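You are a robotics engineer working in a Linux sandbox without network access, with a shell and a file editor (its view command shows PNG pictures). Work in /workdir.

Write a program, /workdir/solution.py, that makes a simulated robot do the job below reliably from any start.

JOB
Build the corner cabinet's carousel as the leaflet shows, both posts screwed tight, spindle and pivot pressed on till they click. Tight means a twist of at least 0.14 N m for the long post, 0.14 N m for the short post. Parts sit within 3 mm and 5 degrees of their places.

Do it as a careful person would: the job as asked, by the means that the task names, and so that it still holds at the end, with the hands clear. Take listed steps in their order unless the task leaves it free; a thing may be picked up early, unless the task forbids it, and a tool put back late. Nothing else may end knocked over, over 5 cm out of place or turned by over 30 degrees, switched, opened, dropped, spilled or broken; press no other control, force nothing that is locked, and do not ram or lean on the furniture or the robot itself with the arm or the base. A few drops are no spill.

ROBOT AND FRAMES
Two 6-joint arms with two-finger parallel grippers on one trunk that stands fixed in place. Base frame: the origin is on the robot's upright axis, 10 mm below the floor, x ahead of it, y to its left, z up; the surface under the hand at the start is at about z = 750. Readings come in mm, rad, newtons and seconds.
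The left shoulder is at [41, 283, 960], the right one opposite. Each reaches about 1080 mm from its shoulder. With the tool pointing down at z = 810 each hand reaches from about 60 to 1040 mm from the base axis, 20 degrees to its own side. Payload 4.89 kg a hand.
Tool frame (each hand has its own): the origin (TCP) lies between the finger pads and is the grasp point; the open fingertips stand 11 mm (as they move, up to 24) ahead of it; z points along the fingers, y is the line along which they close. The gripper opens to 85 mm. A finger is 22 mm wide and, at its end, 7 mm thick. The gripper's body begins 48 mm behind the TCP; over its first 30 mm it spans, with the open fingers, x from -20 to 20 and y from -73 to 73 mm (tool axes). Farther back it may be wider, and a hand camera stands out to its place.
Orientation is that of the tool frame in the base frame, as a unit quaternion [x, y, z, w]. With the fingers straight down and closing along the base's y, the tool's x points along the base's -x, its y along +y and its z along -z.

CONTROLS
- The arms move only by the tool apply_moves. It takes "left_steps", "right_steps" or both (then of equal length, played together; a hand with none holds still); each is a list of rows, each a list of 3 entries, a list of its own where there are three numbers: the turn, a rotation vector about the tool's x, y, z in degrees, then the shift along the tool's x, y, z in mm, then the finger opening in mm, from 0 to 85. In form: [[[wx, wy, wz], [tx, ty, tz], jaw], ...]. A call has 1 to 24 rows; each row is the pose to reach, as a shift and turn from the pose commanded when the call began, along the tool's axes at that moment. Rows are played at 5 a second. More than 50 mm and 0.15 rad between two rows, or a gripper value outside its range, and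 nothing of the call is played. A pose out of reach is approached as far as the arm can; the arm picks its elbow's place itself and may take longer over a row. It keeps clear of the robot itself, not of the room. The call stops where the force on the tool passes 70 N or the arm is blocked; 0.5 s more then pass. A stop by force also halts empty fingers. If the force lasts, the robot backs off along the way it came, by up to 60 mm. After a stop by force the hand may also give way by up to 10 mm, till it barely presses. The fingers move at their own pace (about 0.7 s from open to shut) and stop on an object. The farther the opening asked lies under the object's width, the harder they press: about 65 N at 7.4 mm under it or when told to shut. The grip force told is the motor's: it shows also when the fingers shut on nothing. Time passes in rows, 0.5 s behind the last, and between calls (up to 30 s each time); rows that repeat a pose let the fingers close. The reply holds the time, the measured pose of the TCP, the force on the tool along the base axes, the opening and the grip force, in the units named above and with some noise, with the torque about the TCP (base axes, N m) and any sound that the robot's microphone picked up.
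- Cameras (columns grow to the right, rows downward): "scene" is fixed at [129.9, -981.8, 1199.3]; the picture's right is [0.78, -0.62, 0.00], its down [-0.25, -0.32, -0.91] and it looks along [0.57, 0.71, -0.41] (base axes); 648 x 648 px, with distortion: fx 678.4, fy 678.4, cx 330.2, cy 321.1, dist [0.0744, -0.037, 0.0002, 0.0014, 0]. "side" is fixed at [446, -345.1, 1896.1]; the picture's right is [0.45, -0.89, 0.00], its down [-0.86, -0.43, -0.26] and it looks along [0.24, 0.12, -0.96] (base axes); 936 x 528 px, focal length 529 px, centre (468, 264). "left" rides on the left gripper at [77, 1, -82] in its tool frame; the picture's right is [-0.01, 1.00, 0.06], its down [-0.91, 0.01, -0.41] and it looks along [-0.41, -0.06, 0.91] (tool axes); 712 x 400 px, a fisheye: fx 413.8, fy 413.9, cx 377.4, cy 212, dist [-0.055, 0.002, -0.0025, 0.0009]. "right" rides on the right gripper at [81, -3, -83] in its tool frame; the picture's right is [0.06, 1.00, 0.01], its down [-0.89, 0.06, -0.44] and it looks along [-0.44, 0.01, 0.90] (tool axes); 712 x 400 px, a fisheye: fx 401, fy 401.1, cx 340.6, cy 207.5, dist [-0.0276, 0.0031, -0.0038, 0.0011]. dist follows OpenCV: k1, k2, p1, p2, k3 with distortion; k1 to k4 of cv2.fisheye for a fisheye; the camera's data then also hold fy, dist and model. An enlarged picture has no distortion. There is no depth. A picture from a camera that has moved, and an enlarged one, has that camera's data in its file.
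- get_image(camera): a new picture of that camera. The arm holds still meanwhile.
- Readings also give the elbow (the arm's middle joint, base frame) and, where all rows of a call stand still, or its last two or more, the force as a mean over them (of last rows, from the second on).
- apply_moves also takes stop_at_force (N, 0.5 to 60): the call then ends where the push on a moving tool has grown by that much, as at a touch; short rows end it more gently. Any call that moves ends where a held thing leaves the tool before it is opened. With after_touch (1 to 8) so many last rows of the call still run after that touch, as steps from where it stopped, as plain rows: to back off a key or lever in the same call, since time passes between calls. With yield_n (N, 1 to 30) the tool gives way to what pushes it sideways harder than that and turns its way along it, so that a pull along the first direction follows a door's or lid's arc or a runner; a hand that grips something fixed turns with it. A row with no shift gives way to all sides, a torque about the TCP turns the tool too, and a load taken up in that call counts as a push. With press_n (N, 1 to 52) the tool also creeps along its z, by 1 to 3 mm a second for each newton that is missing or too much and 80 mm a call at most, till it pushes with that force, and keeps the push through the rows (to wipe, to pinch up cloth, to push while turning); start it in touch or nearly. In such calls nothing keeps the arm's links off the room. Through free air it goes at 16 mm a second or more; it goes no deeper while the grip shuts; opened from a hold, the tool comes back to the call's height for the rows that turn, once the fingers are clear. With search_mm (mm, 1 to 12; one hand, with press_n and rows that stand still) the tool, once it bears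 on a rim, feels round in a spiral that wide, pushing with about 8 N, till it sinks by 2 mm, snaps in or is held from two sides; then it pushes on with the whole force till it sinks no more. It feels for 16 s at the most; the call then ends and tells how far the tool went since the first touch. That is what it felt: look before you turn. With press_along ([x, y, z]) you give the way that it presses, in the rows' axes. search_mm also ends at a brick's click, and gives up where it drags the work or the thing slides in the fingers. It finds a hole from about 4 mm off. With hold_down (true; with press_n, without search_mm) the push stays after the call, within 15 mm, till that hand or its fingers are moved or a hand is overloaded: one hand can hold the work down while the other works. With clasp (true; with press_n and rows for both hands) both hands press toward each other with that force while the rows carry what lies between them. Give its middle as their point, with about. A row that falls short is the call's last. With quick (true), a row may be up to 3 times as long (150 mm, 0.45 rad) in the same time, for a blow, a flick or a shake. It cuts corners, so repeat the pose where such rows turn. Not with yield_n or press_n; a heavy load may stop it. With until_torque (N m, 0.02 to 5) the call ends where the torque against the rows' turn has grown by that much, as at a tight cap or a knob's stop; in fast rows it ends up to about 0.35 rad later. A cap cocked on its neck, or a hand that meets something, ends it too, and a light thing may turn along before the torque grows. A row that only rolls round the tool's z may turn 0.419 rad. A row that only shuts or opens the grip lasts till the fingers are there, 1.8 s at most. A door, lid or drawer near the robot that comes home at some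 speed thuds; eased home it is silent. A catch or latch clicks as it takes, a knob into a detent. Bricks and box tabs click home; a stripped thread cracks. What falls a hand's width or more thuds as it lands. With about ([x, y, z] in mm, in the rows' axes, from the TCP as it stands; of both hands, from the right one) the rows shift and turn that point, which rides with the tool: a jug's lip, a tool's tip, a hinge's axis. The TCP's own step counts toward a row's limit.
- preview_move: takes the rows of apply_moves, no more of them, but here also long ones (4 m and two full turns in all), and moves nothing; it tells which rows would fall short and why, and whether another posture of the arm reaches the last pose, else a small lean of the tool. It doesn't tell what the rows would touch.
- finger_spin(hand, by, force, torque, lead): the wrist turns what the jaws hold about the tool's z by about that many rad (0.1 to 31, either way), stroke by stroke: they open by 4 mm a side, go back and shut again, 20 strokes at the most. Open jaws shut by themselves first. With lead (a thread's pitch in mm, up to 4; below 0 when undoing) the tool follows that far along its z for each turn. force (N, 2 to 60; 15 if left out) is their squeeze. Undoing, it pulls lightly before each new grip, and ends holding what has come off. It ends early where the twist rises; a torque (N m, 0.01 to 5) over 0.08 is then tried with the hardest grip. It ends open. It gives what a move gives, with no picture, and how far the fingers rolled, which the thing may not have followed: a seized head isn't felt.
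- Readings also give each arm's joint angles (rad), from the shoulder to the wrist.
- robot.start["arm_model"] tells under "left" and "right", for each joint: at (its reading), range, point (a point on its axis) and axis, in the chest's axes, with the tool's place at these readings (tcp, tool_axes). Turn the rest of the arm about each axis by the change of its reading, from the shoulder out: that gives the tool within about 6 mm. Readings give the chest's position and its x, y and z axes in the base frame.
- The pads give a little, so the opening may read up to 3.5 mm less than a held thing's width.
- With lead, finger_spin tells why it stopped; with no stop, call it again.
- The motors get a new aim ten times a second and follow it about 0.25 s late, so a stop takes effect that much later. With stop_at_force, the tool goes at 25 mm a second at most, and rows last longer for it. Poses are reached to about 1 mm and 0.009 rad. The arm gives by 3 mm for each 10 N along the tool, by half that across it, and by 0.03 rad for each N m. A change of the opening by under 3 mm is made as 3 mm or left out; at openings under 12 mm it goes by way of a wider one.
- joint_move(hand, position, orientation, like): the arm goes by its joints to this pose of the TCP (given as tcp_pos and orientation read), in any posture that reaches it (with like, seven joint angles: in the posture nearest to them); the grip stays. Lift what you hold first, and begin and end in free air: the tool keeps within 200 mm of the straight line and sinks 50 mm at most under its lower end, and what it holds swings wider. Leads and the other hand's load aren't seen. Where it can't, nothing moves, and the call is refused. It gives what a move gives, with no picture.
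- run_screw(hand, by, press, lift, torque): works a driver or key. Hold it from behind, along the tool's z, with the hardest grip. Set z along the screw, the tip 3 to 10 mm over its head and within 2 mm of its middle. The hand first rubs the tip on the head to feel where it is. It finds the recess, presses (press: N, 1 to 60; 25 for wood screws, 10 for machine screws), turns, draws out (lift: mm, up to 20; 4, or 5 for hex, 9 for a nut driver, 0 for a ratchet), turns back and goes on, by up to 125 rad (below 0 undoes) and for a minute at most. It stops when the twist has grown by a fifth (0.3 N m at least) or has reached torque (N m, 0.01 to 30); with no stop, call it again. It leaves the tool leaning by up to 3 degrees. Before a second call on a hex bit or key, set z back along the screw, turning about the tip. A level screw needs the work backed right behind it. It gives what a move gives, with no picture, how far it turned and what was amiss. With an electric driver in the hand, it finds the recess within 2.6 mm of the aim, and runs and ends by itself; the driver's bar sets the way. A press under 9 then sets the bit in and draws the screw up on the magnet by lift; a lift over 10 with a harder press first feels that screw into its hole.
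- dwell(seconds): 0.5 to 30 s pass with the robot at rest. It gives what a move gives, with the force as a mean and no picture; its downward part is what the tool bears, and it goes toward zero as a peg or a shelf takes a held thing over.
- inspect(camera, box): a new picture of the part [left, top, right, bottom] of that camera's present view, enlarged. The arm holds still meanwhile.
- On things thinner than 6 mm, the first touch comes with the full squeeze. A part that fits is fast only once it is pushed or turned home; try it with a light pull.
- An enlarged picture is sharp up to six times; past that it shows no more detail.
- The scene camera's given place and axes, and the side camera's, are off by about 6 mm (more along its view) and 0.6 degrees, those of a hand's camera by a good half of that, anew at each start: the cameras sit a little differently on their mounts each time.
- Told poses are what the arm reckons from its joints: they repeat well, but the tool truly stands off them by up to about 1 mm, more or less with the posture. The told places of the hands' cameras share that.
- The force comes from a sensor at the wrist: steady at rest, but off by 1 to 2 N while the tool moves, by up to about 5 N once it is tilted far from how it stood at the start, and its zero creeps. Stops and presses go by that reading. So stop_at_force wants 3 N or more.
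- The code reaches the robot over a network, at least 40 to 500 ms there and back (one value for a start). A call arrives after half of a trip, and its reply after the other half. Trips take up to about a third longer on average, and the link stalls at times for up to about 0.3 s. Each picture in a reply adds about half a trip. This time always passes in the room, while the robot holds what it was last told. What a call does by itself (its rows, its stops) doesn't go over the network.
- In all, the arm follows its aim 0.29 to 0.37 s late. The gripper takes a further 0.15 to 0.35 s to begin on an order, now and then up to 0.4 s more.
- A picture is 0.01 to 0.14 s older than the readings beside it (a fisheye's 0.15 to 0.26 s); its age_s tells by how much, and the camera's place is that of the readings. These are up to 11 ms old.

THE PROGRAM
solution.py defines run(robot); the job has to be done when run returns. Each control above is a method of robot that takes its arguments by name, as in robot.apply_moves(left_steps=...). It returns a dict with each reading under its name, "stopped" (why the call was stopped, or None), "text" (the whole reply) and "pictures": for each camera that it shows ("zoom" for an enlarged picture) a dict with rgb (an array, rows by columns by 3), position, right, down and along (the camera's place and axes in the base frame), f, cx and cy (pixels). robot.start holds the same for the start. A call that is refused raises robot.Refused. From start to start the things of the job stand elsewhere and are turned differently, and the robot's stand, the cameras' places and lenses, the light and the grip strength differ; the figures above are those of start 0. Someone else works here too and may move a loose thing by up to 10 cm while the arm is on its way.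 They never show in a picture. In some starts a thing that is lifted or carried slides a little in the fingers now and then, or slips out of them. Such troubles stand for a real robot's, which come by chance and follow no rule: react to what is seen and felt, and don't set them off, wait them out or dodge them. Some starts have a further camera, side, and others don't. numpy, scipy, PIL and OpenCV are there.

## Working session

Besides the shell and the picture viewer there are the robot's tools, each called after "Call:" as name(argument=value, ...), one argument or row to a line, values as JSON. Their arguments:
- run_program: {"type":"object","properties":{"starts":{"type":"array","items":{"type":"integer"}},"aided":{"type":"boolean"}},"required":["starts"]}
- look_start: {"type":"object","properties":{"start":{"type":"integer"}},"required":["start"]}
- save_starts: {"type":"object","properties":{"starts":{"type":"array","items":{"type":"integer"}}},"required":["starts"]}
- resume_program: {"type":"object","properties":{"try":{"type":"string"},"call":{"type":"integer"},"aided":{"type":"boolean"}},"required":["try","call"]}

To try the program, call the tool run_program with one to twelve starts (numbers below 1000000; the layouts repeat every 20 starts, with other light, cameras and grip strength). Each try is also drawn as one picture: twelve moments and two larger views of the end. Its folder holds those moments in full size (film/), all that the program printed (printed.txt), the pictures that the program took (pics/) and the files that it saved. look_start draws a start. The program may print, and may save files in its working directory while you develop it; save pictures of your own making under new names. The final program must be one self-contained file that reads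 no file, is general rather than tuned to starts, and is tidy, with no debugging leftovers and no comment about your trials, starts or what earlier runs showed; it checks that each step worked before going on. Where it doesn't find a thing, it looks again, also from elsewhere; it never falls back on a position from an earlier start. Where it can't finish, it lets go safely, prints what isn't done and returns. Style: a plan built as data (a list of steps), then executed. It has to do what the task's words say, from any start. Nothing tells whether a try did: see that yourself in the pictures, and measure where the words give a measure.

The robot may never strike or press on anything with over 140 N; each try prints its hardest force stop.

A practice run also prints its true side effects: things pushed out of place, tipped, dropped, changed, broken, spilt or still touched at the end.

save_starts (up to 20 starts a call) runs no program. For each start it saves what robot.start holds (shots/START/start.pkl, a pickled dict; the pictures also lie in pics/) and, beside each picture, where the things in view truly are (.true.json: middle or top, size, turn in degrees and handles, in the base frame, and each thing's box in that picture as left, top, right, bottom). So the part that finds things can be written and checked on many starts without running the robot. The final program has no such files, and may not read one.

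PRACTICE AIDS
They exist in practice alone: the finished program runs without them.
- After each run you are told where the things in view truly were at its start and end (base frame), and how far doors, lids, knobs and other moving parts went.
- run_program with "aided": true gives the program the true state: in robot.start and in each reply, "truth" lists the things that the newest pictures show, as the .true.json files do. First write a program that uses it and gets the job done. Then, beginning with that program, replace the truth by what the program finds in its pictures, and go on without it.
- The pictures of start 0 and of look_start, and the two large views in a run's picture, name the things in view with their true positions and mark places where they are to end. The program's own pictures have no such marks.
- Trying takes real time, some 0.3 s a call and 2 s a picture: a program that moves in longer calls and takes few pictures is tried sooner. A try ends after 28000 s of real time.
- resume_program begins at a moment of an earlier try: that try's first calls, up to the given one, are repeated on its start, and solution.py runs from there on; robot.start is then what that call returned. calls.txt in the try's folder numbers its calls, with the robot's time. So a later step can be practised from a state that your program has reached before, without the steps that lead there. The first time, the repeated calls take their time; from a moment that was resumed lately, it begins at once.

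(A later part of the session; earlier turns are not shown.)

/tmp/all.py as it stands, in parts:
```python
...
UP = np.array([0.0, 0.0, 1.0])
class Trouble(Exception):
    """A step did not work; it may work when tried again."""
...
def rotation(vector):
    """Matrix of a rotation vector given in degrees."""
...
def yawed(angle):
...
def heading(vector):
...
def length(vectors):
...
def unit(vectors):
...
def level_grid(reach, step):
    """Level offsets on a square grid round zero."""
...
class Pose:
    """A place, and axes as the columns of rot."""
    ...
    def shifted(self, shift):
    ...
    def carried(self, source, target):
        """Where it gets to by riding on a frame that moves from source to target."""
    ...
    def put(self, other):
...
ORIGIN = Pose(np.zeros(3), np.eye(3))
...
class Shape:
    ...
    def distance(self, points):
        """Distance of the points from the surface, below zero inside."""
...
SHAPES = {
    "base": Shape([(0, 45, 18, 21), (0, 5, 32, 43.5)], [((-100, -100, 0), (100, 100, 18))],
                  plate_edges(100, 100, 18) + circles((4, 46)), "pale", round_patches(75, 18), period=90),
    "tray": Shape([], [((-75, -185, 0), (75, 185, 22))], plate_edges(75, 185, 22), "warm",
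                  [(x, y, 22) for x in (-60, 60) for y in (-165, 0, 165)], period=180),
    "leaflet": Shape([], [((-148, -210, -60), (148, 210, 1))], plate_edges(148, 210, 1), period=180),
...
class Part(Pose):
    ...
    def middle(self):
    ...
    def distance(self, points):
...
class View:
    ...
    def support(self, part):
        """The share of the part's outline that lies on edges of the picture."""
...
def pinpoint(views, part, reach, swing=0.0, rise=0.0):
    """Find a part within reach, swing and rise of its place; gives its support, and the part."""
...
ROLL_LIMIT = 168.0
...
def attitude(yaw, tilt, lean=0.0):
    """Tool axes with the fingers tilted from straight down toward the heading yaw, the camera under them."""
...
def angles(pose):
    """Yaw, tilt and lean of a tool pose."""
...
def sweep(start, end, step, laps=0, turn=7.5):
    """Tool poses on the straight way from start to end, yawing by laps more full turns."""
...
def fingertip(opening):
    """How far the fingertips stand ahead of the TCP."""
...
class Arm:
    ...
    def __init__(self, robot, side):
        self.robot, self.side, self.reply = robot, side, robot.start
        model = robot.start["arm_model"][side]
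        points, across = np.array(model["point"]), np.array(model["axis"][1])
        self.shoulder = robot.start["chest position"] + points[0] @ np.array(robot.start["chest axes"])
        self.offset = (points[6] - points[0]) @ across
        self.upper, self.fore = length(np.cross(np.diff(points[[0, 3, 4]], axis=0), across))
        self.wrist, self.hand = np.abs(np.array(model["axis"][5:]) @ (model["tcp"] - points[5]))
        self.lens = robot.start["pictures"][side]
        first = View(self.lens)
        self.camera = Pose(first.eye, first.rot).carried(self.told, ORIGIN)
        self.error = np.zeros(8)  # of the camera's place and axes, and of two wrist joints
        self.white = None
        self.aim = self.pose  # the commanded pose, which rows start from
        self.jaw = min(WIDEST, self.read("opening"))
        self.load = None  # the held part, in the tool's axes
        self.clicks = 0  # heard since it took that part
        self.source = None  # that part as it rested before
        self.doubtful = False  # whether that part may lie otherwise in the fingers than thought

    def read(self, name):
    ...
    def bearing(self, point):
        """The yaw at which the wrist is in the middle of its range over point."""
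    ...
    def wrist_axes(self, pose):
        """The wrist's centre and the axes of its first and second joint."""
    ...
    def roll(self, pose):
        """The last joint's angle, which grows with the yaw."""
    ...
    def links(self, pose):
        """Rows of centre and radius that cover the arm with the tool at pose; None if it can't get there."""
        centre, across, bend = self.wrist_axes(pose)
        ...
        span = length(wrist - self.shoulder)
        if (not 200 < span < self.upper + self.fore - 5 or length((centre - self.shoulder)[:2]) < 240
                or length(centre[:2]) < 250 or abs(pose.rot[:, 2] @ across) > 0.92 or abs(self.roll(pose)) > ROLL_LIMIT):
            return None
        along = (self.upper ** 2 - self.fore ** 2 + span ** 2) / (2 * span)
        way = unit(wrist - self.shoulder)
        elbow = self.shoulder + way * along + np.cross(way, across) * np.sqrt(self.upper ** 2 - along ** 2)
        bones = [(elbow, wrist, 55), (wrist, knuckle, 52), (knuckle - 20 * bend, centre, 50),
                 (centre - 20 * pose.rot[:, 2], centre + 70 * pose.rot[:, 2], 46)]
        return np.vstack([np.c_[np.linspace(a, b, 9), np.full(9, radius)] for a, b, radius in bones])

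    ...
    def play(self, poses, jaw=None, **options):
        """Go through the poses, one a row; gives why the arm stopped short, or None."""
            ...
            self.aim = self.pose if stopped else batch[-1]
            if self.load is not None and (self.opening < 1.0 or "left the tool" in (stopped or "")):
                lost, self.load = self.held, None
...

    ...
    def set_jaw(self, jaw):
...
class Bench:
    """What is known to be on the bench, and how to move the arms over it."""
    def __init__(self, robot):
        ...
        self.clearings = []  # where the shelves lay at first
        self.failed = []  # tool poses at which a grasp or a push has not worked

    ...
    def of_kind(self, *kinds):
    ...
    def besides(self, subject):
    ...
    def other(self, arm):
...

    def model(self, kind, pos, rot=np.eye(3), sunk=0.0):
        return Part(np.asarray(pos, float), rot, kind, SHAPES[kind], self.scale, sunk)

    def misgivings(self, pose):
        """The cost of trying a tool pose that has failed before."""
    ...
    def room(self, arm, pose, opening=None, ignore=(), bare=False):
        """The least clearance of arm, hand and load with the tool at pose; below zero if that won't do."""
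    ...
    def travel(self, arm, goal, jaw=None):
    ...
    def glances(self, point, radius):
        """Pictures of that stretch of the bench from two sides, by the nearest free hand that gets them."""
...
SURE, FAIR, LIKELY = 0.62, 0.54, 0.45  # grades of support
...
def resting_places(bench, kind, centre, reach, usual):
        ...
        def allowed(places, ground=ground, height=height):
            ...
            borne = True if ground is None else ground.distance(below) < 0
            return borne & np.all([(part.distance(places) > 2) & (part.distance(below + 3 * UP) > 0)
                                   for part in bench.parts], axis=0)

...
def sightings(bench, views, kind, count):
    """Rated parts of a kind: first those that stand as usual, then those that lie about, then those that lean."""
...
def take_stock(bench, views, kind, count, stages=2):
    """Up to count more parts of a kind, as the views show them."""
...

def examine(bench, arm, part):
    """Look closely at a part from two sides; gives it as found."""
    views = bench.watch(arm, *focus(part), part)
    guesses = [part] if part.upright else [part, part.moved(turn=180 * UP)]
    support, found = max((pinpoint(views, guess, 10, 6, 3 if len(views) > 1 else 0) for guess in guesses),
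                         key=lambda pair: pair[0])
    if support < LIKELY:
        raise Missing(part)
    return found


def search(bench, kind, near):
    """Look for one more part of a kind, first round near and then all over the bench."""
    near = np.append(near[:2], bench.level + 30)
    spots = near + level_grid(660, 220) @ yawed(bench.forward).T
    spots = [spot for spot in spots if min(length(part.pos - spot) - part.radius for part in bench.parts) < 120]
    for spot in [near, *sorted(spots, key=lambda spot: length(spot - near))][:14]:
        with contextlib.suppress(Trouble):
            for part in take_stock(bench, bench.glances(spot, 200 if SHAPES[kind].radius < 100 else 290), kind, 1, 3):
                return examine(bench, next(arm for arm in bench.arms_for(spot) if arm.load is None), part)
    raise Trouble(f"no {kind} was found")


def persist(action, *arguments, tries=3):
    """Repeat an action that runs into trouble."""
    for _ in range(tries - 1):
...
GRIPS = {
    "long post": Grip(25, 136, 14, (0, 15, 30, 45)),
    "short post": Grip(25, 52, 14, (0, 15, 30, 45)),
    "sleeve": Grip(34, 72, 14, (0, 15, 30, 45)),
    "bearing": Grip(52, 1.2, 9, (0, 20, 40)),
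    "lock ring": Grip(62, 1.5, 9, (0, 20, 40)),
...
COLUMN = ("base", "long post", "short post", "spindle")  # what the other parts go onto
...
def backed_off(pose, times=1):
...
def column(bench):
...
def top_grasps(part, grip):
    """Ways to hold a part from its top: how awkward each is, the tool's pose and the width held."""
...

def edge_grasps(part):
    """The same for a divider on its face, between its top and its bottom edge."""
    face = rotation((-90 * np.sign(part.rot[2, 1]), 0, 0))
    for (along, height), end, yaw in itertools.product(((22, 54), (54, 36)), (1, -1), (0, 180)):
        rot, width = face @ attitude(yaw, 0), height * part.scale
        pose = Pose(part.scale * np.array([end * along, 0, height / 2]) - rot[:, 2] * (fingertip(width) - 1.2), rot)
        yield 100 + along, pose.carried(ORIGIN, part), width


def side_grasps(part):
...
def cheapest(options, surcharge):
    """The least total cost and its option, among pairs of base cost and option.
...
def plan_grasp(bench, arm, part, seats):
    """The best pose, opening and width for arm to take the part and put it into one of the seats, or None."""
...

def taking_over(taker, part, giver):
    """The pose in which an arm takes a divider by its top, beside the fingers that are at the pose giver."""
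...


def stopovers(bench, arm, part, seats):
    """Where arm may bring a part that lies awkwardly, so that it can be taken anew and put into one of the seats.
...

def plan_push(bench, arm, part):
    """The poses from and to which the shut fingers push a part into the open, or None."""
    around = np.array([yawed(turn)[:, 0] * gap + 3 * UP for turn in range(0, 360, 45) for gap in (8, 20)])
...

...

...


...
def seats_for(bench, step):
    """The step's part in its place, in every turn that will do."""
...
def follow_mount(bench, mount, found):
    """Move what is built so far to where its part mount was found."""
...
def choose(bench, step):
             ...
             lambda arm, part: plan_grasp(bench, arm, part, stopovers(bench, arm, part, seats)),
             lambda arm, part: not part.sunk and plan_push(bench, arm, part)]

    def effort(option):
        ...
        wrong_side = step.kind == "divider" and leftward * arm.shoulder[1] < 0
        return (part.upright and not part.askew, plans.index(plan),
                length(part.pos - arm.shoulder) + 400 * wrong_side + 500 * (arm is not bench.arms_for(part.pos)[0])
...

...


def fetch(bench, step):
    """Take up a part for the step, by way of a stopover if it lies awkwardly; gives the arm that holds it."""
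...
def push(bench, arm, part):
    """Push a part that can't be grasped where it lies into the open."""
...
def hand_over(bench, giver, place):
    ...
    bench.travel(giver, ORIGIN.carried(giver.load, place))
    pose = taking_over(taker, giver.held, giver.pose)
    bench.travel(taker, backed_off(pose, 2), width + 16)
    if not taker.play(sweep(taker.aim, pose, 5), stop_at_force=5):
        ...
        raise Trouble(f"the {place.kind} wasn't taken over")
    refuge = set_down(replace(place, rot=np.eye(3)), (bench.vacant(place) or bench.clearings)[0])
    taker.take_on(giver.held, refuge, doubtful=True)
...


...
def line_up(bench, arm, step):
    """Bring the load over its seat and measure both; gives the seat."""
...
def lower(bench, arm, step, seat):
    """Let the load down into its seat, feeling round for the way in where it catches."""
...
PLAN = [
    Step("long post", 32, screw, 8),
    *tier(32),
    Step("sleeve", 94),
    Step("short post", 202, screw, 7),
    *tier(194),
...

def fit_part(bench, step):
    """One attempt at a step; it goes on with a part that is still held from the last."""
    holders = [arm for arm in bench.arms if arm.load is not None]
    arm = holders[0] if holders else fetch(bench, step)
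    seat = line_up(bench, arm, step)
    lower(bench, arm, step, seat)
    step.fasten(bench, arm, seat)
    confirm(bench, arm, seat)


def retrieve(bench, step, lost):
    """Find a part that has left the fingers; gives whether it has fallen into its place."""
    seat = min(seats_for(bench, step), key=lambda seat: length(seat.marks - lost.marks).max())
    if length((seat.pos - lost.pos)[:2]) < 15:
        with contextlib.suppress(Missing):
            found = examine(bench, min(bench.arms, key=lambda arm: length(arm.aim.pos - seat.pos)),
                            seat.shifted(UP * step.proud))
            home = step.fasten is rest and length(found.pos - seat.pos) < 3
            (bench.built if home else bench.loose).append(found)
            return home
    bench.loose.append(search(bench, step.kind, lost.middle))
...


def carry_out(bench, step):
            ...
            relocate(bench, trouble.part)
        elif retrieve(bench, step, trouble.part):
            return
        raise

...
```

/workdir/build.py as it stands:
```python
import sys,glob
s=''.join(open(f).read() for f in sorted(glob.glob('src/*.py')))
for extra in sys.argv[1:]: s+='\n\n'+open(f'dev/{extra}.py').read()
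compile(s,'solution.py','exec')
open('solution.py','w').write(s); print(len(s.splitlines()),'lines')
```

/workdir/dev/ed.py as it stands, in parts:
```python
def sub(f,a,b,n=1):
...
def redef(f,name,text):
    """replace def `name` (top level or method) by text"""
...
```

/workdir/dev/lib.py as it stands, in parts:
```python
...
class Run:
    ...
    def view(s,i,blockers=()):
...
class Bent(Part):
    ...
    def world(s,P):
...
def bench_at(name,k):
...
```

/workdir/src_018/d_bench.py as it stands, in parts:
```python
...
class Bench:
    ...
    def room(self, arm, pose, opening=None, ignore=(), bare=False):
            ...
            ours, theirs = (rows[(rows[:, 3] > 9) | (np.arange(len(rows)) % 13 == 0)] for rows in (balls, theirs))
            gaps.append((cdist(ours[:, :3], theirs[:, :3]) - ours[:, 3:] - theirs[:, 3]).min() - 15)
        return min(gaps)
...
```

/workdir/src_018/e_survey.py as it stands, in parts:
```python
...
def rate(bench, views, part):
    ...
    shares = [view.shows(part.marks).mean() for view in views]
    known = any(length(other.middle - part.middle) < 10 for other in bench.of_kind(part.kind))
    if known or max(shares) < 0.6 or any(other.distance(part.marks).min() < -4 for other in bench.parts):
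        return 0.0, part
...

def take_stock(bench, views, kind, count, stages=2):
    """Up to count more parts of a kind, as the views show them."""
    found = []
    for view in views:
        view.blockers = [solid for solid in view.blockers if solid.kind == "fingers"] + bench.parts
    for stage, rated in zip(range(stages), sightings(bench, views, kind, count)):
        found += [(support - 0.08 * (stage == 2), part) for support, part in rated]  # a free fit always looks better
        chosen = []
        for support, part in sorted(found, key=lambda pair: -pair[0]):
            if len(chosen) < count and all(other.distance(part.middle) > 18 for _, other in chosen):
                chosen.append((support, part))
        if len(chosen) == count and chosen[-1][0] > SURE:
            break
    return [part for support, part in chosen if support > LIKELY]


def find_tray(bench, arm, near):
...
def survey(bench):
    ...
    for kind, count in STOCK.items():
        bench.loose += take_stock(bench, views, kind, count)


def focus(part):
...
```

```bash
cd /workdir && cat > /tmp/e4.py <<'EOF'
exec(open('dev/ed.py').read())
# collision model
sub('c','''        bones = [(elbow, wrist, 55), (wrist, knuckle, 52), (knuckle - 20 * bend, centre, 50),
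                 (centre - 20 * pose.rot[:, 2], centre + 70 * pose.rot[:, 2], 46)]''',
'''        bones = [(self.shoulder + self.offset * across, elbow + self.offset * across, 95), (elbow, wrist, 55),
                 (wrist, knuckle, 52), (knuckle - 20 * bend, centre, 50),
                 (centre - 20 * pose.rot[:, 2], centre + 70 * pose.rot[:, 2], 46)]''')
sub('c','''        if (not 200 < span < self.upper + self.fore - 5 or length((centre - self.shoulder)[:2]) < 240
                or length(centre[:2]) < 250 or abs(pose.rot[:, 2] @ across) > 0.92 or abs(self.roll(pose)) > ROLL_LIMIT):
''','''        if (not 200 < span < self.upper + self.fore - 5 or length((centre - self.shoulder)[:2]) < 240
                or length(centre[:2]) < 250 or any(length(centre - place) < 45 for place in self.barred)
                or abs(pose.rot[:, 2] @ across) > 0.92 or abs(self.roll(pose)) > ROLL_LIMIT):
''')
sub('c','''        self.aim = self.pose  # the commanded''','''        self.barred = []  # places of the wrist at which the arm would have met the robot itself
        self.aim = self.pose  # the commanded''')
sub('c','''            if self.load is not None and (self.opening''','''            if "would meet" in reply["text"]:
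                self.barred.append(self.wrist_axes(self.pose)[0])
            if self.load is not None and (self.opening''')
# search
sub('e','(part.distance(places) > 2)','(part.distance(places) > 1)')
sub('e','''    support, found = max((pinpoint(views, guess, 10, 6, 3 if len(views) > 1 else 0) for guess in guesses),
                         key=lambda pair: pair[0])
    if support < LIKELY:
''','''    support, found = max((pinpoint(views, guess, 10, 6, 3 if len(views) > 1 else 0) for guess in guesses),
                         key=lambda pair: pair[0])
    if support < least or min(view.support(found) for view in views) < least - 0.1:
''')
sub('e','''def examine(bench, arm, part):
    """Look closely at a part from two sides; gives it as found."""''','''def examine(bench, arm, part, least=LIKELY):
    """Look closely at a part from two sides; gives it as found, if with the least support."""''')
redef('e','search','''
def search(bench, kind, near):
    """Look for one more part of a kind, first round near and then all over the bench."""
    near = np.append(near[:2], bench.level + 30)
    spots = near + level_grid(660, 220) @ yawed(bench.forward).T
    spots = [spot for spot in spots if min(length(part.pos - spot) - part.radius for part in bench.parts) < 120]
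    spots = [near, *sorted(spots, key=lambda spot: length(spot - near))][:14]
    for spot in spots if bench.sought.count(kind) < 3 else ():
        with contextlib.suppress(Trouble):
            for part in take_stock(bench, bench.glances(spot, 200 if SHAPES[kind].radius < 100 else 290), kind, 1, 3):
                return examine(bench, bench.nearest_hand(spot), part, FAIR)
    bench.sought.append(kind)
    raise Trouble(f"no {kind} was found")
''')
sub('d','''        self.failed = []''','''        self.pending = None  # the loose part that has been put in its place, but not yet checked
        self.sought = []  # kinds of part for which the whole bench has been searched in vain
        self.failed = []''')
sub('d','''    def model(self''','''    def nearest_hand(self, point):
        """The arm whose hand is empty and nearest to point."""
        return min(self.arms, key=lambda arm: (arm.load is not None, length(arm.aim.pos - point)))

    def model(self''')
# hand-over
redef('f','edge_grasps','''
def edge_grasps(part):
    """The same for a divider on its face: at either end, between its shoulder and its bottom edge."""
    face, width = rotation((-90 * np.sign(part.rot[2, 1]), 0, 0)), 36 * part.scale
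    for end, yaw in itertools.product((1, -1), (0, 180)):
        rot = face @ attitude(yaw, 0)
        contact = np.array([end * (43 * part.scale + 11), 0, width / 2])
        yield 150, Pose(contact - rot[:, 2] * (fingertip(width) - 1.2), rot).carried(ORIGIN, part), width
''')
redef('f','taking_over','')
sub('g','''    pose = taking_over(taker, giver.held, giver.pose)
''','''    pose = min((pose for cost, pose, _ in top_grasps(giver.held, GRIPS[place.kind]) if not cost),
               key=lambda pose: abs(taker.roll(pose)))
''')
sub('g','replace(place, rot=np.eye(3))','replace(place, rot=yawed(heading(place.rot[:, 0])))')
# pending
redef('g','confirm','''
def confirm(bench):
    """Check that the part last put in sits in its seat, and count it as built."""
    seat = bench.pending
    found = examine(bench, bench.nearest_hand(seat.pos), seat)
    bench.pending = None
    if length(found.pos - seat.pos) > 3:
        seat.put(found)
        raise Trouble(f"the {seat.kind} doesn't sit in its place")
    bench.loose.remove(seat)
    bench.built.append(seat)
    if seat.kind in COLUMN:
        follow_mount(bench, seat, found)
    else:
        seat.put(found)
''')
redef('g','fit_part','''
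def fit_part(bench, step):
    """One attempt at a step; it goes on with a part that is still held, or unchecked, from the last."""
    if bench.pending not in bench.loose:
        arm = next((arm for arm in bench.arms if arm.load is not None), None) or fetch(bench, step)
        seat = line_up(bench, arm, step)
        lower(bench, arm, step, seat)
        step.fasten(bench, arm, seat)
        bench.pending = seat
        bench.loose.append(seat)
    confirm(bench)
''')
redef('g','retrieve','''
def retrieve(bench, step, lost):
    """Find a part that has left the fingers; from right over its seat, it will have fallen in."""
    seat = min(seats_for(bench, step), key=lambda seat: length(seat.marks - lost.marks).max())
    if length((seat.pos - lost.pos)[:2]) > 15:
        bench.loose.append(search(bench, step.kind, lost.middle))
    else:
        bench.loose.append(seat.shifted(UP * step.proud))
        bench.pending = bench.loose[-1] if step.fasten is rest else None
''')
sub('g','''        elif retrieve(bench, step, trouble.part):
            return
''','''        else:
            retrieve(bench, step, trouble.part)
''')
sub('g','''        return (part.upright and not part.askew, plans.index(plan),''','''        astray = part.askew or not part.upright or length((part.pos - column(bench).pos)[:2]) < 130
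        return (not astray, plans.index(plan),''')
# push and drag
redef('f','plan_push','''
def touching(point, rot):
    """The tool pose with these axes at which the lowest edge of the shut fingertips is at point."""
    return Pose(point - rot @ (-11 * np.sign(round(rot[2, 0], 2)), 0, fingertip(0)), rot)


def pushes(arm, part, way):
    """Tool poses from which the shut fingers push a part along way, with how awkward each is."""
    across, skin = np.cross(UP, way), part.skin - part.middle
    low, high = skin[:, 2].min(), skin[:, 2].max()
    for tip, side, tilt in itertools.product(np.linspace(low + 1, high - 2.5, 4), (90, -90), (0, 25, -25)):
        met = skin[(skin[:, 2] > tip) & (np.abs(skin @ across) < 13)]
        if len(met):
            pose = touching(part.middle + way * ((met @ way).min() - 13) + UP * tip, attitude(heading(way) + side, tilt))
            yield 20 + (tip - low) / 2 + abs(tilt) + abs(arm.roll(pose)) / 20, pose


def drags(arm, part):
    """The same for dragging it with the fingertips pressed on a level spot of it."""
    spots = np.vstack([part.skin, part.world(part.shape.patches)])
    level = (part.distance(spots[:, None] + level_grid(3, 3) - 2 * UP) < 0).all(1) & (part.distance(spots + 3 * UP) > 2)
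    spots = spots[level][::1 + level.sum() // 12]
    for spot, turn, tilt in itertools.product(spots, range(-135, 136, 45), (0, 20, -20, 40, -40)):
        pose = touching(spot, attitude(arm.bearing(spot) + turn, tilt))
        yield (length(spot - part.middle) + abs(tilt)) / 2 + abs(turn) / 20, pose


def hemming(bench, part, shift):
    """How much of the part, once shifted, would be too close to other things for the hand to take it."""
    probes = np.array([yawed(turn)[:, 0] * gap + UP * height for turn in range(0, 360, 45)
                       for gap, height in ((1, 3), (8, 3), (20, 3), (30, 55), (45, 130), (60, 215))])
    points = part.marks + shift + probes[:, None]
    return np.any([other.distance(points) < 0 for other in bench.besides(part)], (0, 2)).mean()


def plan_nudge(bench, arm, part):
    """The poses from and to which the shut fingers move a part into the open, and whether they drag it; or None."""
    inland = np.mean([other.pos for other in [*bench.of_kind("tray"), bench.built[0]]] + bench.clearings, axis=0)
    holds = [(cost, pose, True) for cost, pose in drags(arm, part) if bench.room(arm, pose, 0, [part]) > 1]
    options = []
    for turn, stroke in itertools.product(range(0, 360, 15), (25, 50, 100)):
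        shift = stroke * yawed(heading(part.rot[:, np.abs(part.rot[2]).argmin()]) + turn)[:, 0]
        outlook = (400 * hemming(bench, part, shift) + 200 * hemming(bench, part, shift / 2) + stroke / 3
                   + max(150, length(part.middle + shift - inland)) / 5)
        for cost, start, drag in holds + [(*push, False) for push in pushes(arm, part, unit(shift))]:
            options.append((outlook + cost + bench.misgivings(start), (start, start.shifted(shift), drag)))

    def surcharge(option):
        start, end, _ = option
        clear = all(bench.room(arm, pose, 0, [part]) > 0.5
                    for pose in [end, start, backed_off(end), backed_off(start), *sweep(start, end, 8)])
        return 0 if clear and bench.room(arm, start.shifted(2 * UP), 0) > 0.2 else np.inf, option

    return cheapest(options, surcharge)[1]
''')
sub('g','plan_push(bench, arm, part)]','plan_nudge(bench, arm, part)]')
sub('g','            push(bench, arm, part)\n','            nudge(bench, arm, part)\n')
redef('g','push','''
def nudge(bench, arm, part):
    """Push or drag a part that can't be grasped where it lies into the open."""
    stroke = plan_nudge(bench, arm, part)
    if stroke is None:
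        raise Trouble(f"the {part.kind} can't be got at")
    start, end, drag = stroke
    bench.failed.append(start)
    arm.set_jaw(0)
    bench.travel(arm, backed_off(start))
    if drag:
        arm.play(sweep(arm.aim, start.shifted(3 * UP), 4) + sweep(start, start.shifted(-6 * UP), 2), stop_at_force=4)
        arm.play([arm.aim.shifted(-1.5 * UP)])
    if drag or not arm.play(sweep(arm.aim, start, 4), stop_at_force=5):
        arm.play(sweep(arm.aim, arm.aim.shifted(end.pos - start.pos), 4), stop_at_force=8 if drag else 3.5)
    arm.play(sweep(arm.aim, backed_off(arm.aim), 8))
''')
EOF
python3 /tmp/e4.py && cat > dev/t25.py <<'EOF'
exec(open('/workdir/dev/lib.py').read())
for name,k,kind,src,n0 in (('019_start102',14,'divider',(836,-151,741),576),('019_start104',3,'divider',(818,100,741),299),('019_start101',5,'divider',(920,-236,741),343),('017_start43',6,'divider',(840,-263,741),280),('017_start63',0,'long post',(827,274,741),101),('017_start47',14,'divider',(780,-70,741),542)):
    r=Run(name); b=bench_at(name,k); b.loose.remove(min(b.loose,key=lambda p:length(p.pos-src)))
    I=[i for i,m in enumerate(r.meta) if m['n']<=n0][-2:]; V=[r.view(i,b.parts) for i in I]
    p,=take_stock(b,V,kind,1,3); b.loose.append(p); seats=seats_for(b,PLAN[k]); print(name,p.middle.round(),p.rot[2])
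    for a in b.arms:
        for nm,f in (('direct',lambda:plan_grasp(b,a,p,seats)),('stop',lambda:plan_grasp(b,a,p,stopovers(b,a,p,seats))),('push',lambda:plan_nudge(b,a,p))):
            t=time.time(); g=f()
            if g or nm=='push': print('  ',a.side,nm,'%.1fs'%(time.time()-t),g and (g[0].pos.round(),angles(g[0]).round(),round(a.roll(g[0])),(g[1].pos-g[0].pos).round() if nm=='push' else 0,g[2]))
EOF
python3 dev/t25.py | sed 's/array//g'
```

```text
019_start102 [ 735. -156.  740.] [0. 1. 0.]
   left push 13.5s None
   right push 6.3s (([ 738., -154.,  768.]), ([146.,  20.,   0.]), 141, ([  -5., -100.,    0.]), True)
019_start104 [572.  -3. 786.] [-0.  1.  0.]
   left stop 0.1s (([624.,   1., 808.]), ([-4., -0., -0.]), 21, 0, np.float64(33.79087015894474))
   left push 5.3s (([558.,   3., 812.]), ([-28.,  -0.,   0.]), 0, ([-5., 25.,  0.]), True)
   right stop 0.2s (([624.,   1., 808.]), ([176.,   0.,   0.]), 150, 0, np.float64(33.79087015894474))
   right push 5.1s (([587.,   1., 812.]), ([27., -0.,  0.]), 0, ([-5., 25.,  0.]), True)
019_start101 [ 895. -201.  780.] [-0. -0.  1.]
   left push 4.2s None
   right direct 0.1s (([ 895., -201.,  807.]), ([10., -0., -0.]), 4, 0, np.float64(3.939848901099961))
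   right stop 0.1s (([ 892., -201.,  809.]), ([10., 12., -0.]), 4, 0, np.float64(3.939848901099961))
   right push 4.1s (([ 896., -183.,  828.]), ([-5., -0.,  0.]), -12, ([ -4., -50.,   0.]), False)
017_start43 [ 848. -279.  778.] [-0.04  0.74  0.67]
   left push 3.8s None
   right push 3.6s (([ 872., -302.,  820.]), ([46., -0.,  0.]), 47, ([-36.,  35.,   0.]), False)
017_start63 [684. -21. 758.] [-0.02  0.99 -0.13]
   left push 4.3s (([680., -25., 795.]), ([-26.,  -0.,   0.]), 0, ([-32.,  38.,   0.]), True)
   right push 4.6s (([680., -25., 795.]), ([22., -0.,  0.]), 0, ([-32.,  38.,   0.]), True)
017_start47 [600.   1. 738.] [ 0.  1. -0.]
   left stop 0.1s (([588.,  54., 760.]), ([94.,  0.,  0.]), 117, 0, np.float64(35.80254474067149))
   left push 4.5s (([595.,   0., 764.]), ([-27.,  -0.,   0.]), 0, ([24.,  8.,  0.]), True)
   right push 4.6s (([593.,  -1., 767.]), ([ 27., -20.,   0.]), 0, ([24.,  8.,  0.]), True)
```

```bash
cd /workdir && cat > /tmp/e5.py <<'EOF'
exec(open('dev/ed.py').read())
sub('c','elbow + self.offset * across, 95)','elbow + self.offset * across, 62)')
sub('d','- ours[:, 3:] - theirs[:, 3]).min() - 15)','- 1.25 * (ours[:, 3:] + theirs[:, 3])).min() - 15)')
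sub('e','''    known = any(length(other.middle - part.middle) < 10 for other in bench.of_kind(part.kind))
''','''    known = any((other.distance(part.marks) < 4).mean() > 0.3 for other in bench.of_kind(part.kind))
''')
redef('e','search','''
def search(bench, kind, near):
    """Look for one more part of a kind, first round near and then all over the bench."""
    near = np.append(near[:2], bench.level + 30)
    spots = near + level_grid(660, 220) @ yawed(bench.forward).T
    spots = [spot for spot in spots if min(length(part.pos - spot) - part.radius for part in bench.parts) < 120]
    spots = [near, *sorted(spots, key=lambda spot: length(spot - near))][:14]
    for spot in spots if bench.sought.count(kind) < 3 else ():
        with contextlib.suppress(Trouble):
            for part in take_stock(bench, bench.glances(spot, 200 if SHAPES[kind].radius < 100 else 290), kind, 2, 3):
                with contextlib.suppress(Missing):
                    return examine(bench, bench.nearest_hand(spot), part, FAIR)
    bench.sought.append(kind)
    raise Trouble(f"no {kind} was found")
''')
sub('e','''        if len(chosen) == count and chosen[-1][0] > SURE:
''','''        if len(chosen) == count and chosen[-1][0] > SURE:
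''')
sub('f','''        yield (length(spot - part.middle) + abs(tilt)) / 2 + abs(turn) / 20, pose''',
'''        yield 80 * rolls + (length(spot - part.middle) + abs(tilt)) / 2 + abs(turn) / 20, pose''')
sub('f','''    spots = spots[level][::1 + level.sum() // 12]
''','''    spots, rolls = spots[level][::1 + level.sum() // 12], part.shape.period is None and abs(part.rot[2, 2]) < 0.9
''')
EOF
python3 /tmp/e5.py; grep -n "search(" src/*.py
```

```text
src/c_arm.py:173:        self.clicks += bool(re.search(r"heard:.*(click|snap)", reply["text"]))
src/e_survey.py:170:    return search(bench, "tray", near)
src/e_survey.py:188:            bench.built.append(search(bench, "base", middle))
src/e_survey.py:217:def search(bench, kind, near):
src/g_steps.py:47:        bench.loose.append(search(bench, part.kind, part.pos))
src/g_steps.py:54:        bench.loose.append(search(bench, step.kind, seats[0].pos))
src/g_steps.py:462:        bench.loose.append(search(bench, step.kind, lost.middle))
```

```bash
cd /workdir && cat > /tmp/e6.py <<'EOF'
exec(open('dev/ed.py').read())
redef('e','take_stock','''
def take_stock(bench, views, kind, count, stages=2):
    """More parts of a kind as the views show them, the surest first; count is how many there should be."""
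    found = []
    for view in views:
        view.blockers = [solid for solid in view.blockers if solid.kind == "fingers"] + bench.parts
    for stage, rated in zip(range(stages), sightings(bench, views, kind, count)):
        found += [(support - 0.08 * (stage == 2), part) for support, part in rated]  # a free fit always looks better
        chosen = []
        for support, part in sorted(found, key=lambda pair: -pair[0]):
            if support > LIKELY and all(other.distance(part.middle) > 18 for _, other in chosen):
                chosen.append((support, part))
        if sum(support > SURE for support, _ in chosen) >= count:
            break
    return [part for _, part in chosen]
''')
sub('e','take_stock(bench, views, kind, count)\n\n','take_stock(bench, views, kind, count)[:count]\n\n')
sub('e','''            for part in take_stock(bench, bench.glances(spot, 200 if SHAPES[kind].radius < 100 else 290), kind, 2, 3):
''','''            views = bench.glances(spot, 200 if SHAPES[kind].radius < 100 else 290)
            for part in take_stock(bench, views, kind, 1, stages=3)[:2]:
''')
EOF
python3 /tmp/e6.py; grep -n "take_stock" src/*.py; python3 dev/t25.py | sed 's/array//g' | sed -n '9,20p'; echo "{'*':0.4,'divider':0.25,'shelf':0.25}" > dev/drops.txt; python3 build.py hooks drops
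```

```text
src/e_survey.py:147:def take_stock(bench, views, kind, count, stages=2):
src/e_survey.py:166:    for tray in take_stock(bench, [view], "tray", 1, stages=1):
src/e_survey.py:197:        bench.loose += take_stock(bench, views, kind, count)[:count]
src/e_survey.py:226:            for part in take_stock(bench, views, kind, 1, stages=3)[:2]:
2133 lines
Traceback (most recent call last):
  File "/workdir/dev/t25.py", line 5, in <module>
    p,=take_stock(b,V,kind,1,3); b.loose.append(p); seats=seats_for(b,PLAN[k]); print(name,p.middle.round(),p.rot[2])
    ^^
ValueError: too many values to unpack (expected 1)
```

```bash
cd /workdir && sed -i 's/p,=take_stock(b,V,kind,1,3)/p=take_stock(b,V,kind,1,3)[0]/' dev/t25.py && python3 dev/t25.py | sed 's/array//g' | sed -n '9,17p'; cat >> dev/drops.py <<'EOF'
_glances=Bench.glances
def glances(self,*a):
    k=len(self.built); _D[k]=_D.get(k,0)+1
    if _D[k]>14: raise RuntimeError('too many glances')
    return _glances(self,*a)
Bench.glances=glances
EOF
python3 build.py hooks drops
```

```text
019_start101 [ 623. -152.  791.] [0.   0.85 0.53]
   left push 4.2s (([ 571., -160.,  831.]), ([98., 25.,  0.]), 144, ([25.,  4.,  0.]), False)
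   right push 4.0s (([ 571., -160.,  831.]), ([98., 25.,  0.]), 96, ([25.,  4.,  0.]), False)
017_start43 [ 848. -279.  778.] [-0.04  0.74  0.67]
   left push 3.9s None
   right push 3.7s (([ 872., -302.,  820.]), ([46., -0.,  0.]), 47, ([-36.,  35.,   0.]), False)
017_start63 [684. -21. 758.] [-0.02  0.99 -0.13]
   left push 4.4s (([709., -51., 790.]), ([40., -0.,  0.]), 66, ([-32.,  38.,   0.]), False)
   right push 4.3s (([709., -51., 790.]), ([40., -0.,  0.]), 21, ([-32.,  38.,   0.]), False)
2139 lines
```

Call:
run_program(
  starts=[107,108,109,110],
  aided=true,
)

```text
start 107: the program ran to its end; ended at 2149 s after 913 calls; force stops 0; side effects: none; picture: runs/021_start107/film.png
truly, at the start (base frame, mm): carousel base middle [462.0, -170.0, 760.0], turned -76.0 degrees; thrust bearing middle [711.0, 92.0, 764.0], turned 159.0 degrees; carousel shelf middle [484.0, 157.0, 757.0], turned -172.0 degrees; shelf divider middle [780.0, -70.0, 767.0], turned -173.0 degrees; shelf divider middle [776.0, -33.0, 767.0], turned -173.0 degrees; shelf divider middle [772.0, 5.0, 767.0], turned -173.0 degrees; shelf divider middle [767.0, 42.0, 767.0], turned -173.0 degrees; lock ring middle [781.0, 131.0, 765.0], turned -166.0 degrees; spacer sleeve middle [707.0, 219.0, 790.0], turned 78.0 degrees; thrust bearing middle [721.0, -443.0, 764.0], turned -159.0 degrees; carousel shelf middle [458.0, -565.0, 757.0], turned -136.0 degrees; shelf divider middle [738.0, -260.0, 767.0], turned -172.0 degrees; shelf divider middle [743.0, -297.0, 767.0], turned -172.0 degrees; shelf divider middle [748.0, -335.0, 767.0], turned -172.0 degrees; shelf divider middle [753.0, -372.0, 767.0], turned -172.0 degrees; lock ring middle [793.0, -430.0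, 765.0], turned 6.0 degrees
truly, at the end (base frame, mm): carousel base middle [462.0, -169.0, 760.0], turned -78.0 degrees; thrust bearing middle [463.0, -169.0, 934.0], turned -176.0 degrees; carousel shelf middle [462.0, -169.0, 959.0], turned -164.0 degrees; shelf divider middle [384.0, -190.0, 969.0], turned -164.0 degrees; shelf divider middle [484.0, -247.0, 969.0], turned 106.0 degrees; shelf divider middle [433.0, -95.0, 808.0], turned 111.0 degrees; shelf divider middle [537.0, -140.0, 808.0], turned -159.0 degrees; lock ring middle [463.0, -169.0, 985.0], turned 164.0 degrees; spacer sleeve middle [462.0, -169.0, 880.0], turned 35.0 degrees; thrust bearing middle [463.0, -169.0, 773.0], turned -145.0 degrees; carousel shelf middle [462.0, -169.0, 798.0], turned -69.0 degrees; shelf divider middle [542.0, -147.0, 969.0], turned -164.0 degrees; shelf divider middle [491.0, -243.0, 808.0], turned -69.0 degrees; shelf divider middle [388.0, -198.0, 808.0], turned -159.0 degrees; shelf divider middle [441.0, -92.0, 969.0], turned -74.0 degrees; lock ring middle [462.0, -168.0, 824.0], turned 2.0 degrees
The carousel is built.

start 108: the program ran to its end; ended at 1011 s after 375 calls; force stops 0; side effects: none; picture: runs/021_start108/film.png
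truly, at the start (base frame, mm): carousel base middle [581.0, -240.0, 765.0], turned -94.0 degrees; thrust bearing middle [867.0, -39.0, 768.0], turned -15.0 degrees; carousel shelf middle [630.0, 47.0, 762.0], turned 60.0 degrees; shelf divider middle [852.0, -216.0, 772.0], turned 166.0 degrees; shelf divider middle [861.0, -180.0, 772.0], turned 166.0 degrees; shelf divider middle [869.0, -144.0, 772.0], turned 166.0 degrees; shelf divider middle [878.0, -108.0, 772.0], turned 166.0 degrees; lock ring middle [939.0, -64.0, 769.0], turned -63.0 degrees; spacer sleeve middle [882.0, 76.0, 795.0], turned -137.0 degrees; thrust bearing middle [703.0, -604.0, 769.0], turned -39.0 degrees; carousel shelf middle [448.0, -584.0, 762.0], turned 96.0 degrees; shelf divider middle [792.0, -425.0, 772.0], turned 169.0 degrees; shelf divider middle [785.0, -461.0, 772.0], turned 169.0 degrees; shelf divider middle [777.0, -497.0, 772.0], turned 169.0 degrees; shelf divider middle [770.0, -534.0, 772.0], turned 169.0 degrees; lock ring middle [794.0, -593.0, 769.0], turned 1.0 degrees
truly, at the end (base frame, mm): carousel base middle [581.0, -239.0, 765.0], turned -94.0 degrees; thrust bearing middle [863.0, -77.0, 769.0], turned -7.0 degrees; carousel shelf middle [629.0, 47.0, 762.0], turned 60.0 degrees; shelf divider middle [852.0, -216.0, 772.0], turned 166.0 degrees; shelf divider middle [861.0, -180.0, 772.0], turned 166.0 degrees; shelf divider middle [869.0, -144.0, 772.0], turned 166.0 degrees; shelf divider middle [878.0, -109.0, 772.0], turned 166.0 degrees; lock ring middle [939.0, -64.0, 769.0], turned -63.0 degrees; spacer sleeve middle [882.0, 77.0, 795.0], turned -144.0 degrees; thrust bearing middle [582.0, -239.0, 778.0], turned 5.0 degrees; carousel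 shelf middle [582.0, -238.0, 803.0], turned -93.0 degrees; shelf divider middle [555.0, 34.0, 747.0], turned -9.0 degrees; shelf divider middle [661.0, -243.0, 813.0], turned 177.0 degrees; shelf divider middle [503.0, -234.0, 813.0], turned 177.0 degrees; shelf divider middle [586.0, -159.0, 812.0], turned 87.0 degrees; lock ring middle [794.0, -593.0, 769.0], turned 1.0 degrees
Stopped, as no clear way for the left arm. Not fitted: divider, lock ring, sleeve, short post, bearing, shelf, divider, divider, divider, divider, lock ring, spindle, pivot.

start 109: the program ran to its end; ended at 2561 s after 1043 calls; force stops 0; side effects: none; picture: runs/021_start109/film.png
truly, at the start (base frame, mm): carousel base middle [508.0, -249.0, 765.0], turned -114.0 degrees; thrust bearing middle [812.0, -19.0, 769.0], turned 137.0 degrees; carousel shelf middle [599.0, 14.0, 762.0], turned -110.0 degrees; shelf divider middle [842.0, -171.0, 772.0], turned -5.0 degrees; shelf divider middle [845.0, -135.0, 772.0], turned 175.0 degrees; shelf divider middle [848.0, -99.0, 772.0], turned 175.0 degrees; shelf divider middle [851.0, -63.0, 772.0], turned 175.0 degrees; lock ring middle [885.0, -6.0, 770.0], turned 48.0 degrees; spacer sleeve middle [827.0, 115.0, 794.0], turned 93.0 degrees; thrust bearing middle [721.0, -545.0, 769.0], turned -70.0 degrees; carousel shelf middle [445.0, -569.0, 762.0], turned 27.0 degrees; shelf divider middle [767.0, -390.0, 772.0], turned 174.0 degrees; shelf divider middle [764.0, -426.0, 772.0], turned 174.0 degrees; shelf divider middle [760.0, -462.0, 772.0], turned 174.0 degrees; shelf divider middle [756.0, -498.0, 772.0], turned 174.0 degrees; lock ring middle [798.0, -551.0, 770.0], turned 173.0 degrees
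truly, at the end (base frame, mm): carousel base middle [509.0, -249.0, 765.0], turned -122.0 degrees; thrust bearing middle [509.0, -250.0, 932.0], turned 139.0 degrees; carousel shelf middle [510.0, -249.0, 955.0], turned -114.0 degrees; shelf divider middle [540.0, -179.0, 965.0], turned -114.0 degrees; shelf divider middle [438.0, -218.0, 965.0], turned 157.0 degrees; shelf divider middle [479.0, -319.0, 965.0], turned 67.0 degrees; shelf divider middle [580.0, -280.0, 965.0], turned 156.0 degrees; lock ring middle [509.0, -250.0, 980.0], turned 38.0 degrees; spacer sleeve middle [510.0, -249.0, 880.0], turned 52.0 degrees; thrust bearing middle [510.0, -250.0, 778.0], turned -99.0 degrees; carousel shelf middle [510.0, -250.0, 802.0], turned 62.0 degrees; shelf divider middle [474.0, -318.0, 811.0], turned -118.0 degrees; shelf divider middle [578.0, -286.0, 811.0], turned -28.0 degrees; shelf divider middle [441.0, -214.0, 811.0], turned 153.0 degrees; shelf divider middle [545.0, -182.0, 811.0], turned 62.0 degrees; lock ring middle [509.0, -249.0, 826.0], turned 144.0 degrees
Stopped, as the spindle is not where it was. Not fitted: pivot.

start 110: the program ran to its end; ended at 2246 s after 865 calls; force stops 1, the hardest at 70 N; side effects: carousel divider1 on the floor; picture: runs/021_start110/film.png
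truly, at the start (base frame, mm): carousel base middle [602.0, -105.0, 759.0], turned -21.0 degrees; thrust bearing middle [825.0, 240.0, 762.0], turned -179.0 degrees; carousel shelf middle [559.0, 241.0, 756.0], turned -112.0 degrees; shelf divider middle [862.0, 58.0, 766.0], turned 177.0 degrees; shelf divider middle [864.0, 94.0, 766.0], turned 177.0 degrees; shelf divider middle [866.0, 129.0, 766.0], turned 177.0 degrees; shelf divider middle [868.0, 165.0, 766.0], turned 177.0 degrees; lock ring middle [905.0, 222.0, 763.0], turned 112.0 degrees; spacer sleeve middle [840.0, 340.0, 788.0], turned 34.0 degrees; thrust bearing middle [832.0, -308.0, 762.0], turned -94.0 degrees; carousel shelf middle [583.0, -445.0, 756.0], turned 83.0 degrees; shelf divider middle [860.0, -158.0, 766.0], turned -178.0 degrees; shelf divider middle [861.0, -194.0, 766.0], turned -178.0 degrees; shelf divider middle [863.0, -230.0, 766.0], turned -178.0 degrees; shelf divider middle [864.0, -265.0, 766.0], turned -178.0 degrees; lock ring middle [902.0, -338.0, 763.0], turned 35.0 degrees
truly, at the end (base frame, mm): carousel base middle [602.0, -104.0, 759.0], turned -28.0 degrees; thrust bearing middle [602.0, -104.0, 772.0], turned 173.0 degrees; carousel shelf middle [602.0, -104.0, 795.0], turned 158.0 degrees; shelf divider middle [192.0, 469.0, -1.0], turned 51.0 degrees; shelf divider middle [631.0, -35.0, 957.0], turned 68.0 degrees; shelf divider middle [530.0, -75.0, 805.0], turned 158.0 degrees; shelf divider middle [629.0, -33.0, 805.0], turned 68.0 degrees; lock ring middle [905.0, 224.0, 763.0], turned 112.0 degrees; spacer sleeve middle [602.0, -104.0, 872.0], turned 27.0 degrees; thrust bearing middle [602.0, -105.0, 924.0], turned 168.0 degrees; carousel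 shelf middle [602.0, -105.0, 948.0], turned 158.0 degrees; shelf divider middle [860.0, -158.0, 766.0], turned -178.0 degrees; shelf divider middle [861.0, -194.0, 766.0], turned -178.0 degrees; shelf divider middle [574.0, -174.0, 805.0], turned -112.0 degrees; shelf divider middle [672.0, -132.0, 805.0], turned -22.0 degrees; lock ring middle [602.0, -104.0, 820.0], turned -10.0 degrees
failed
```

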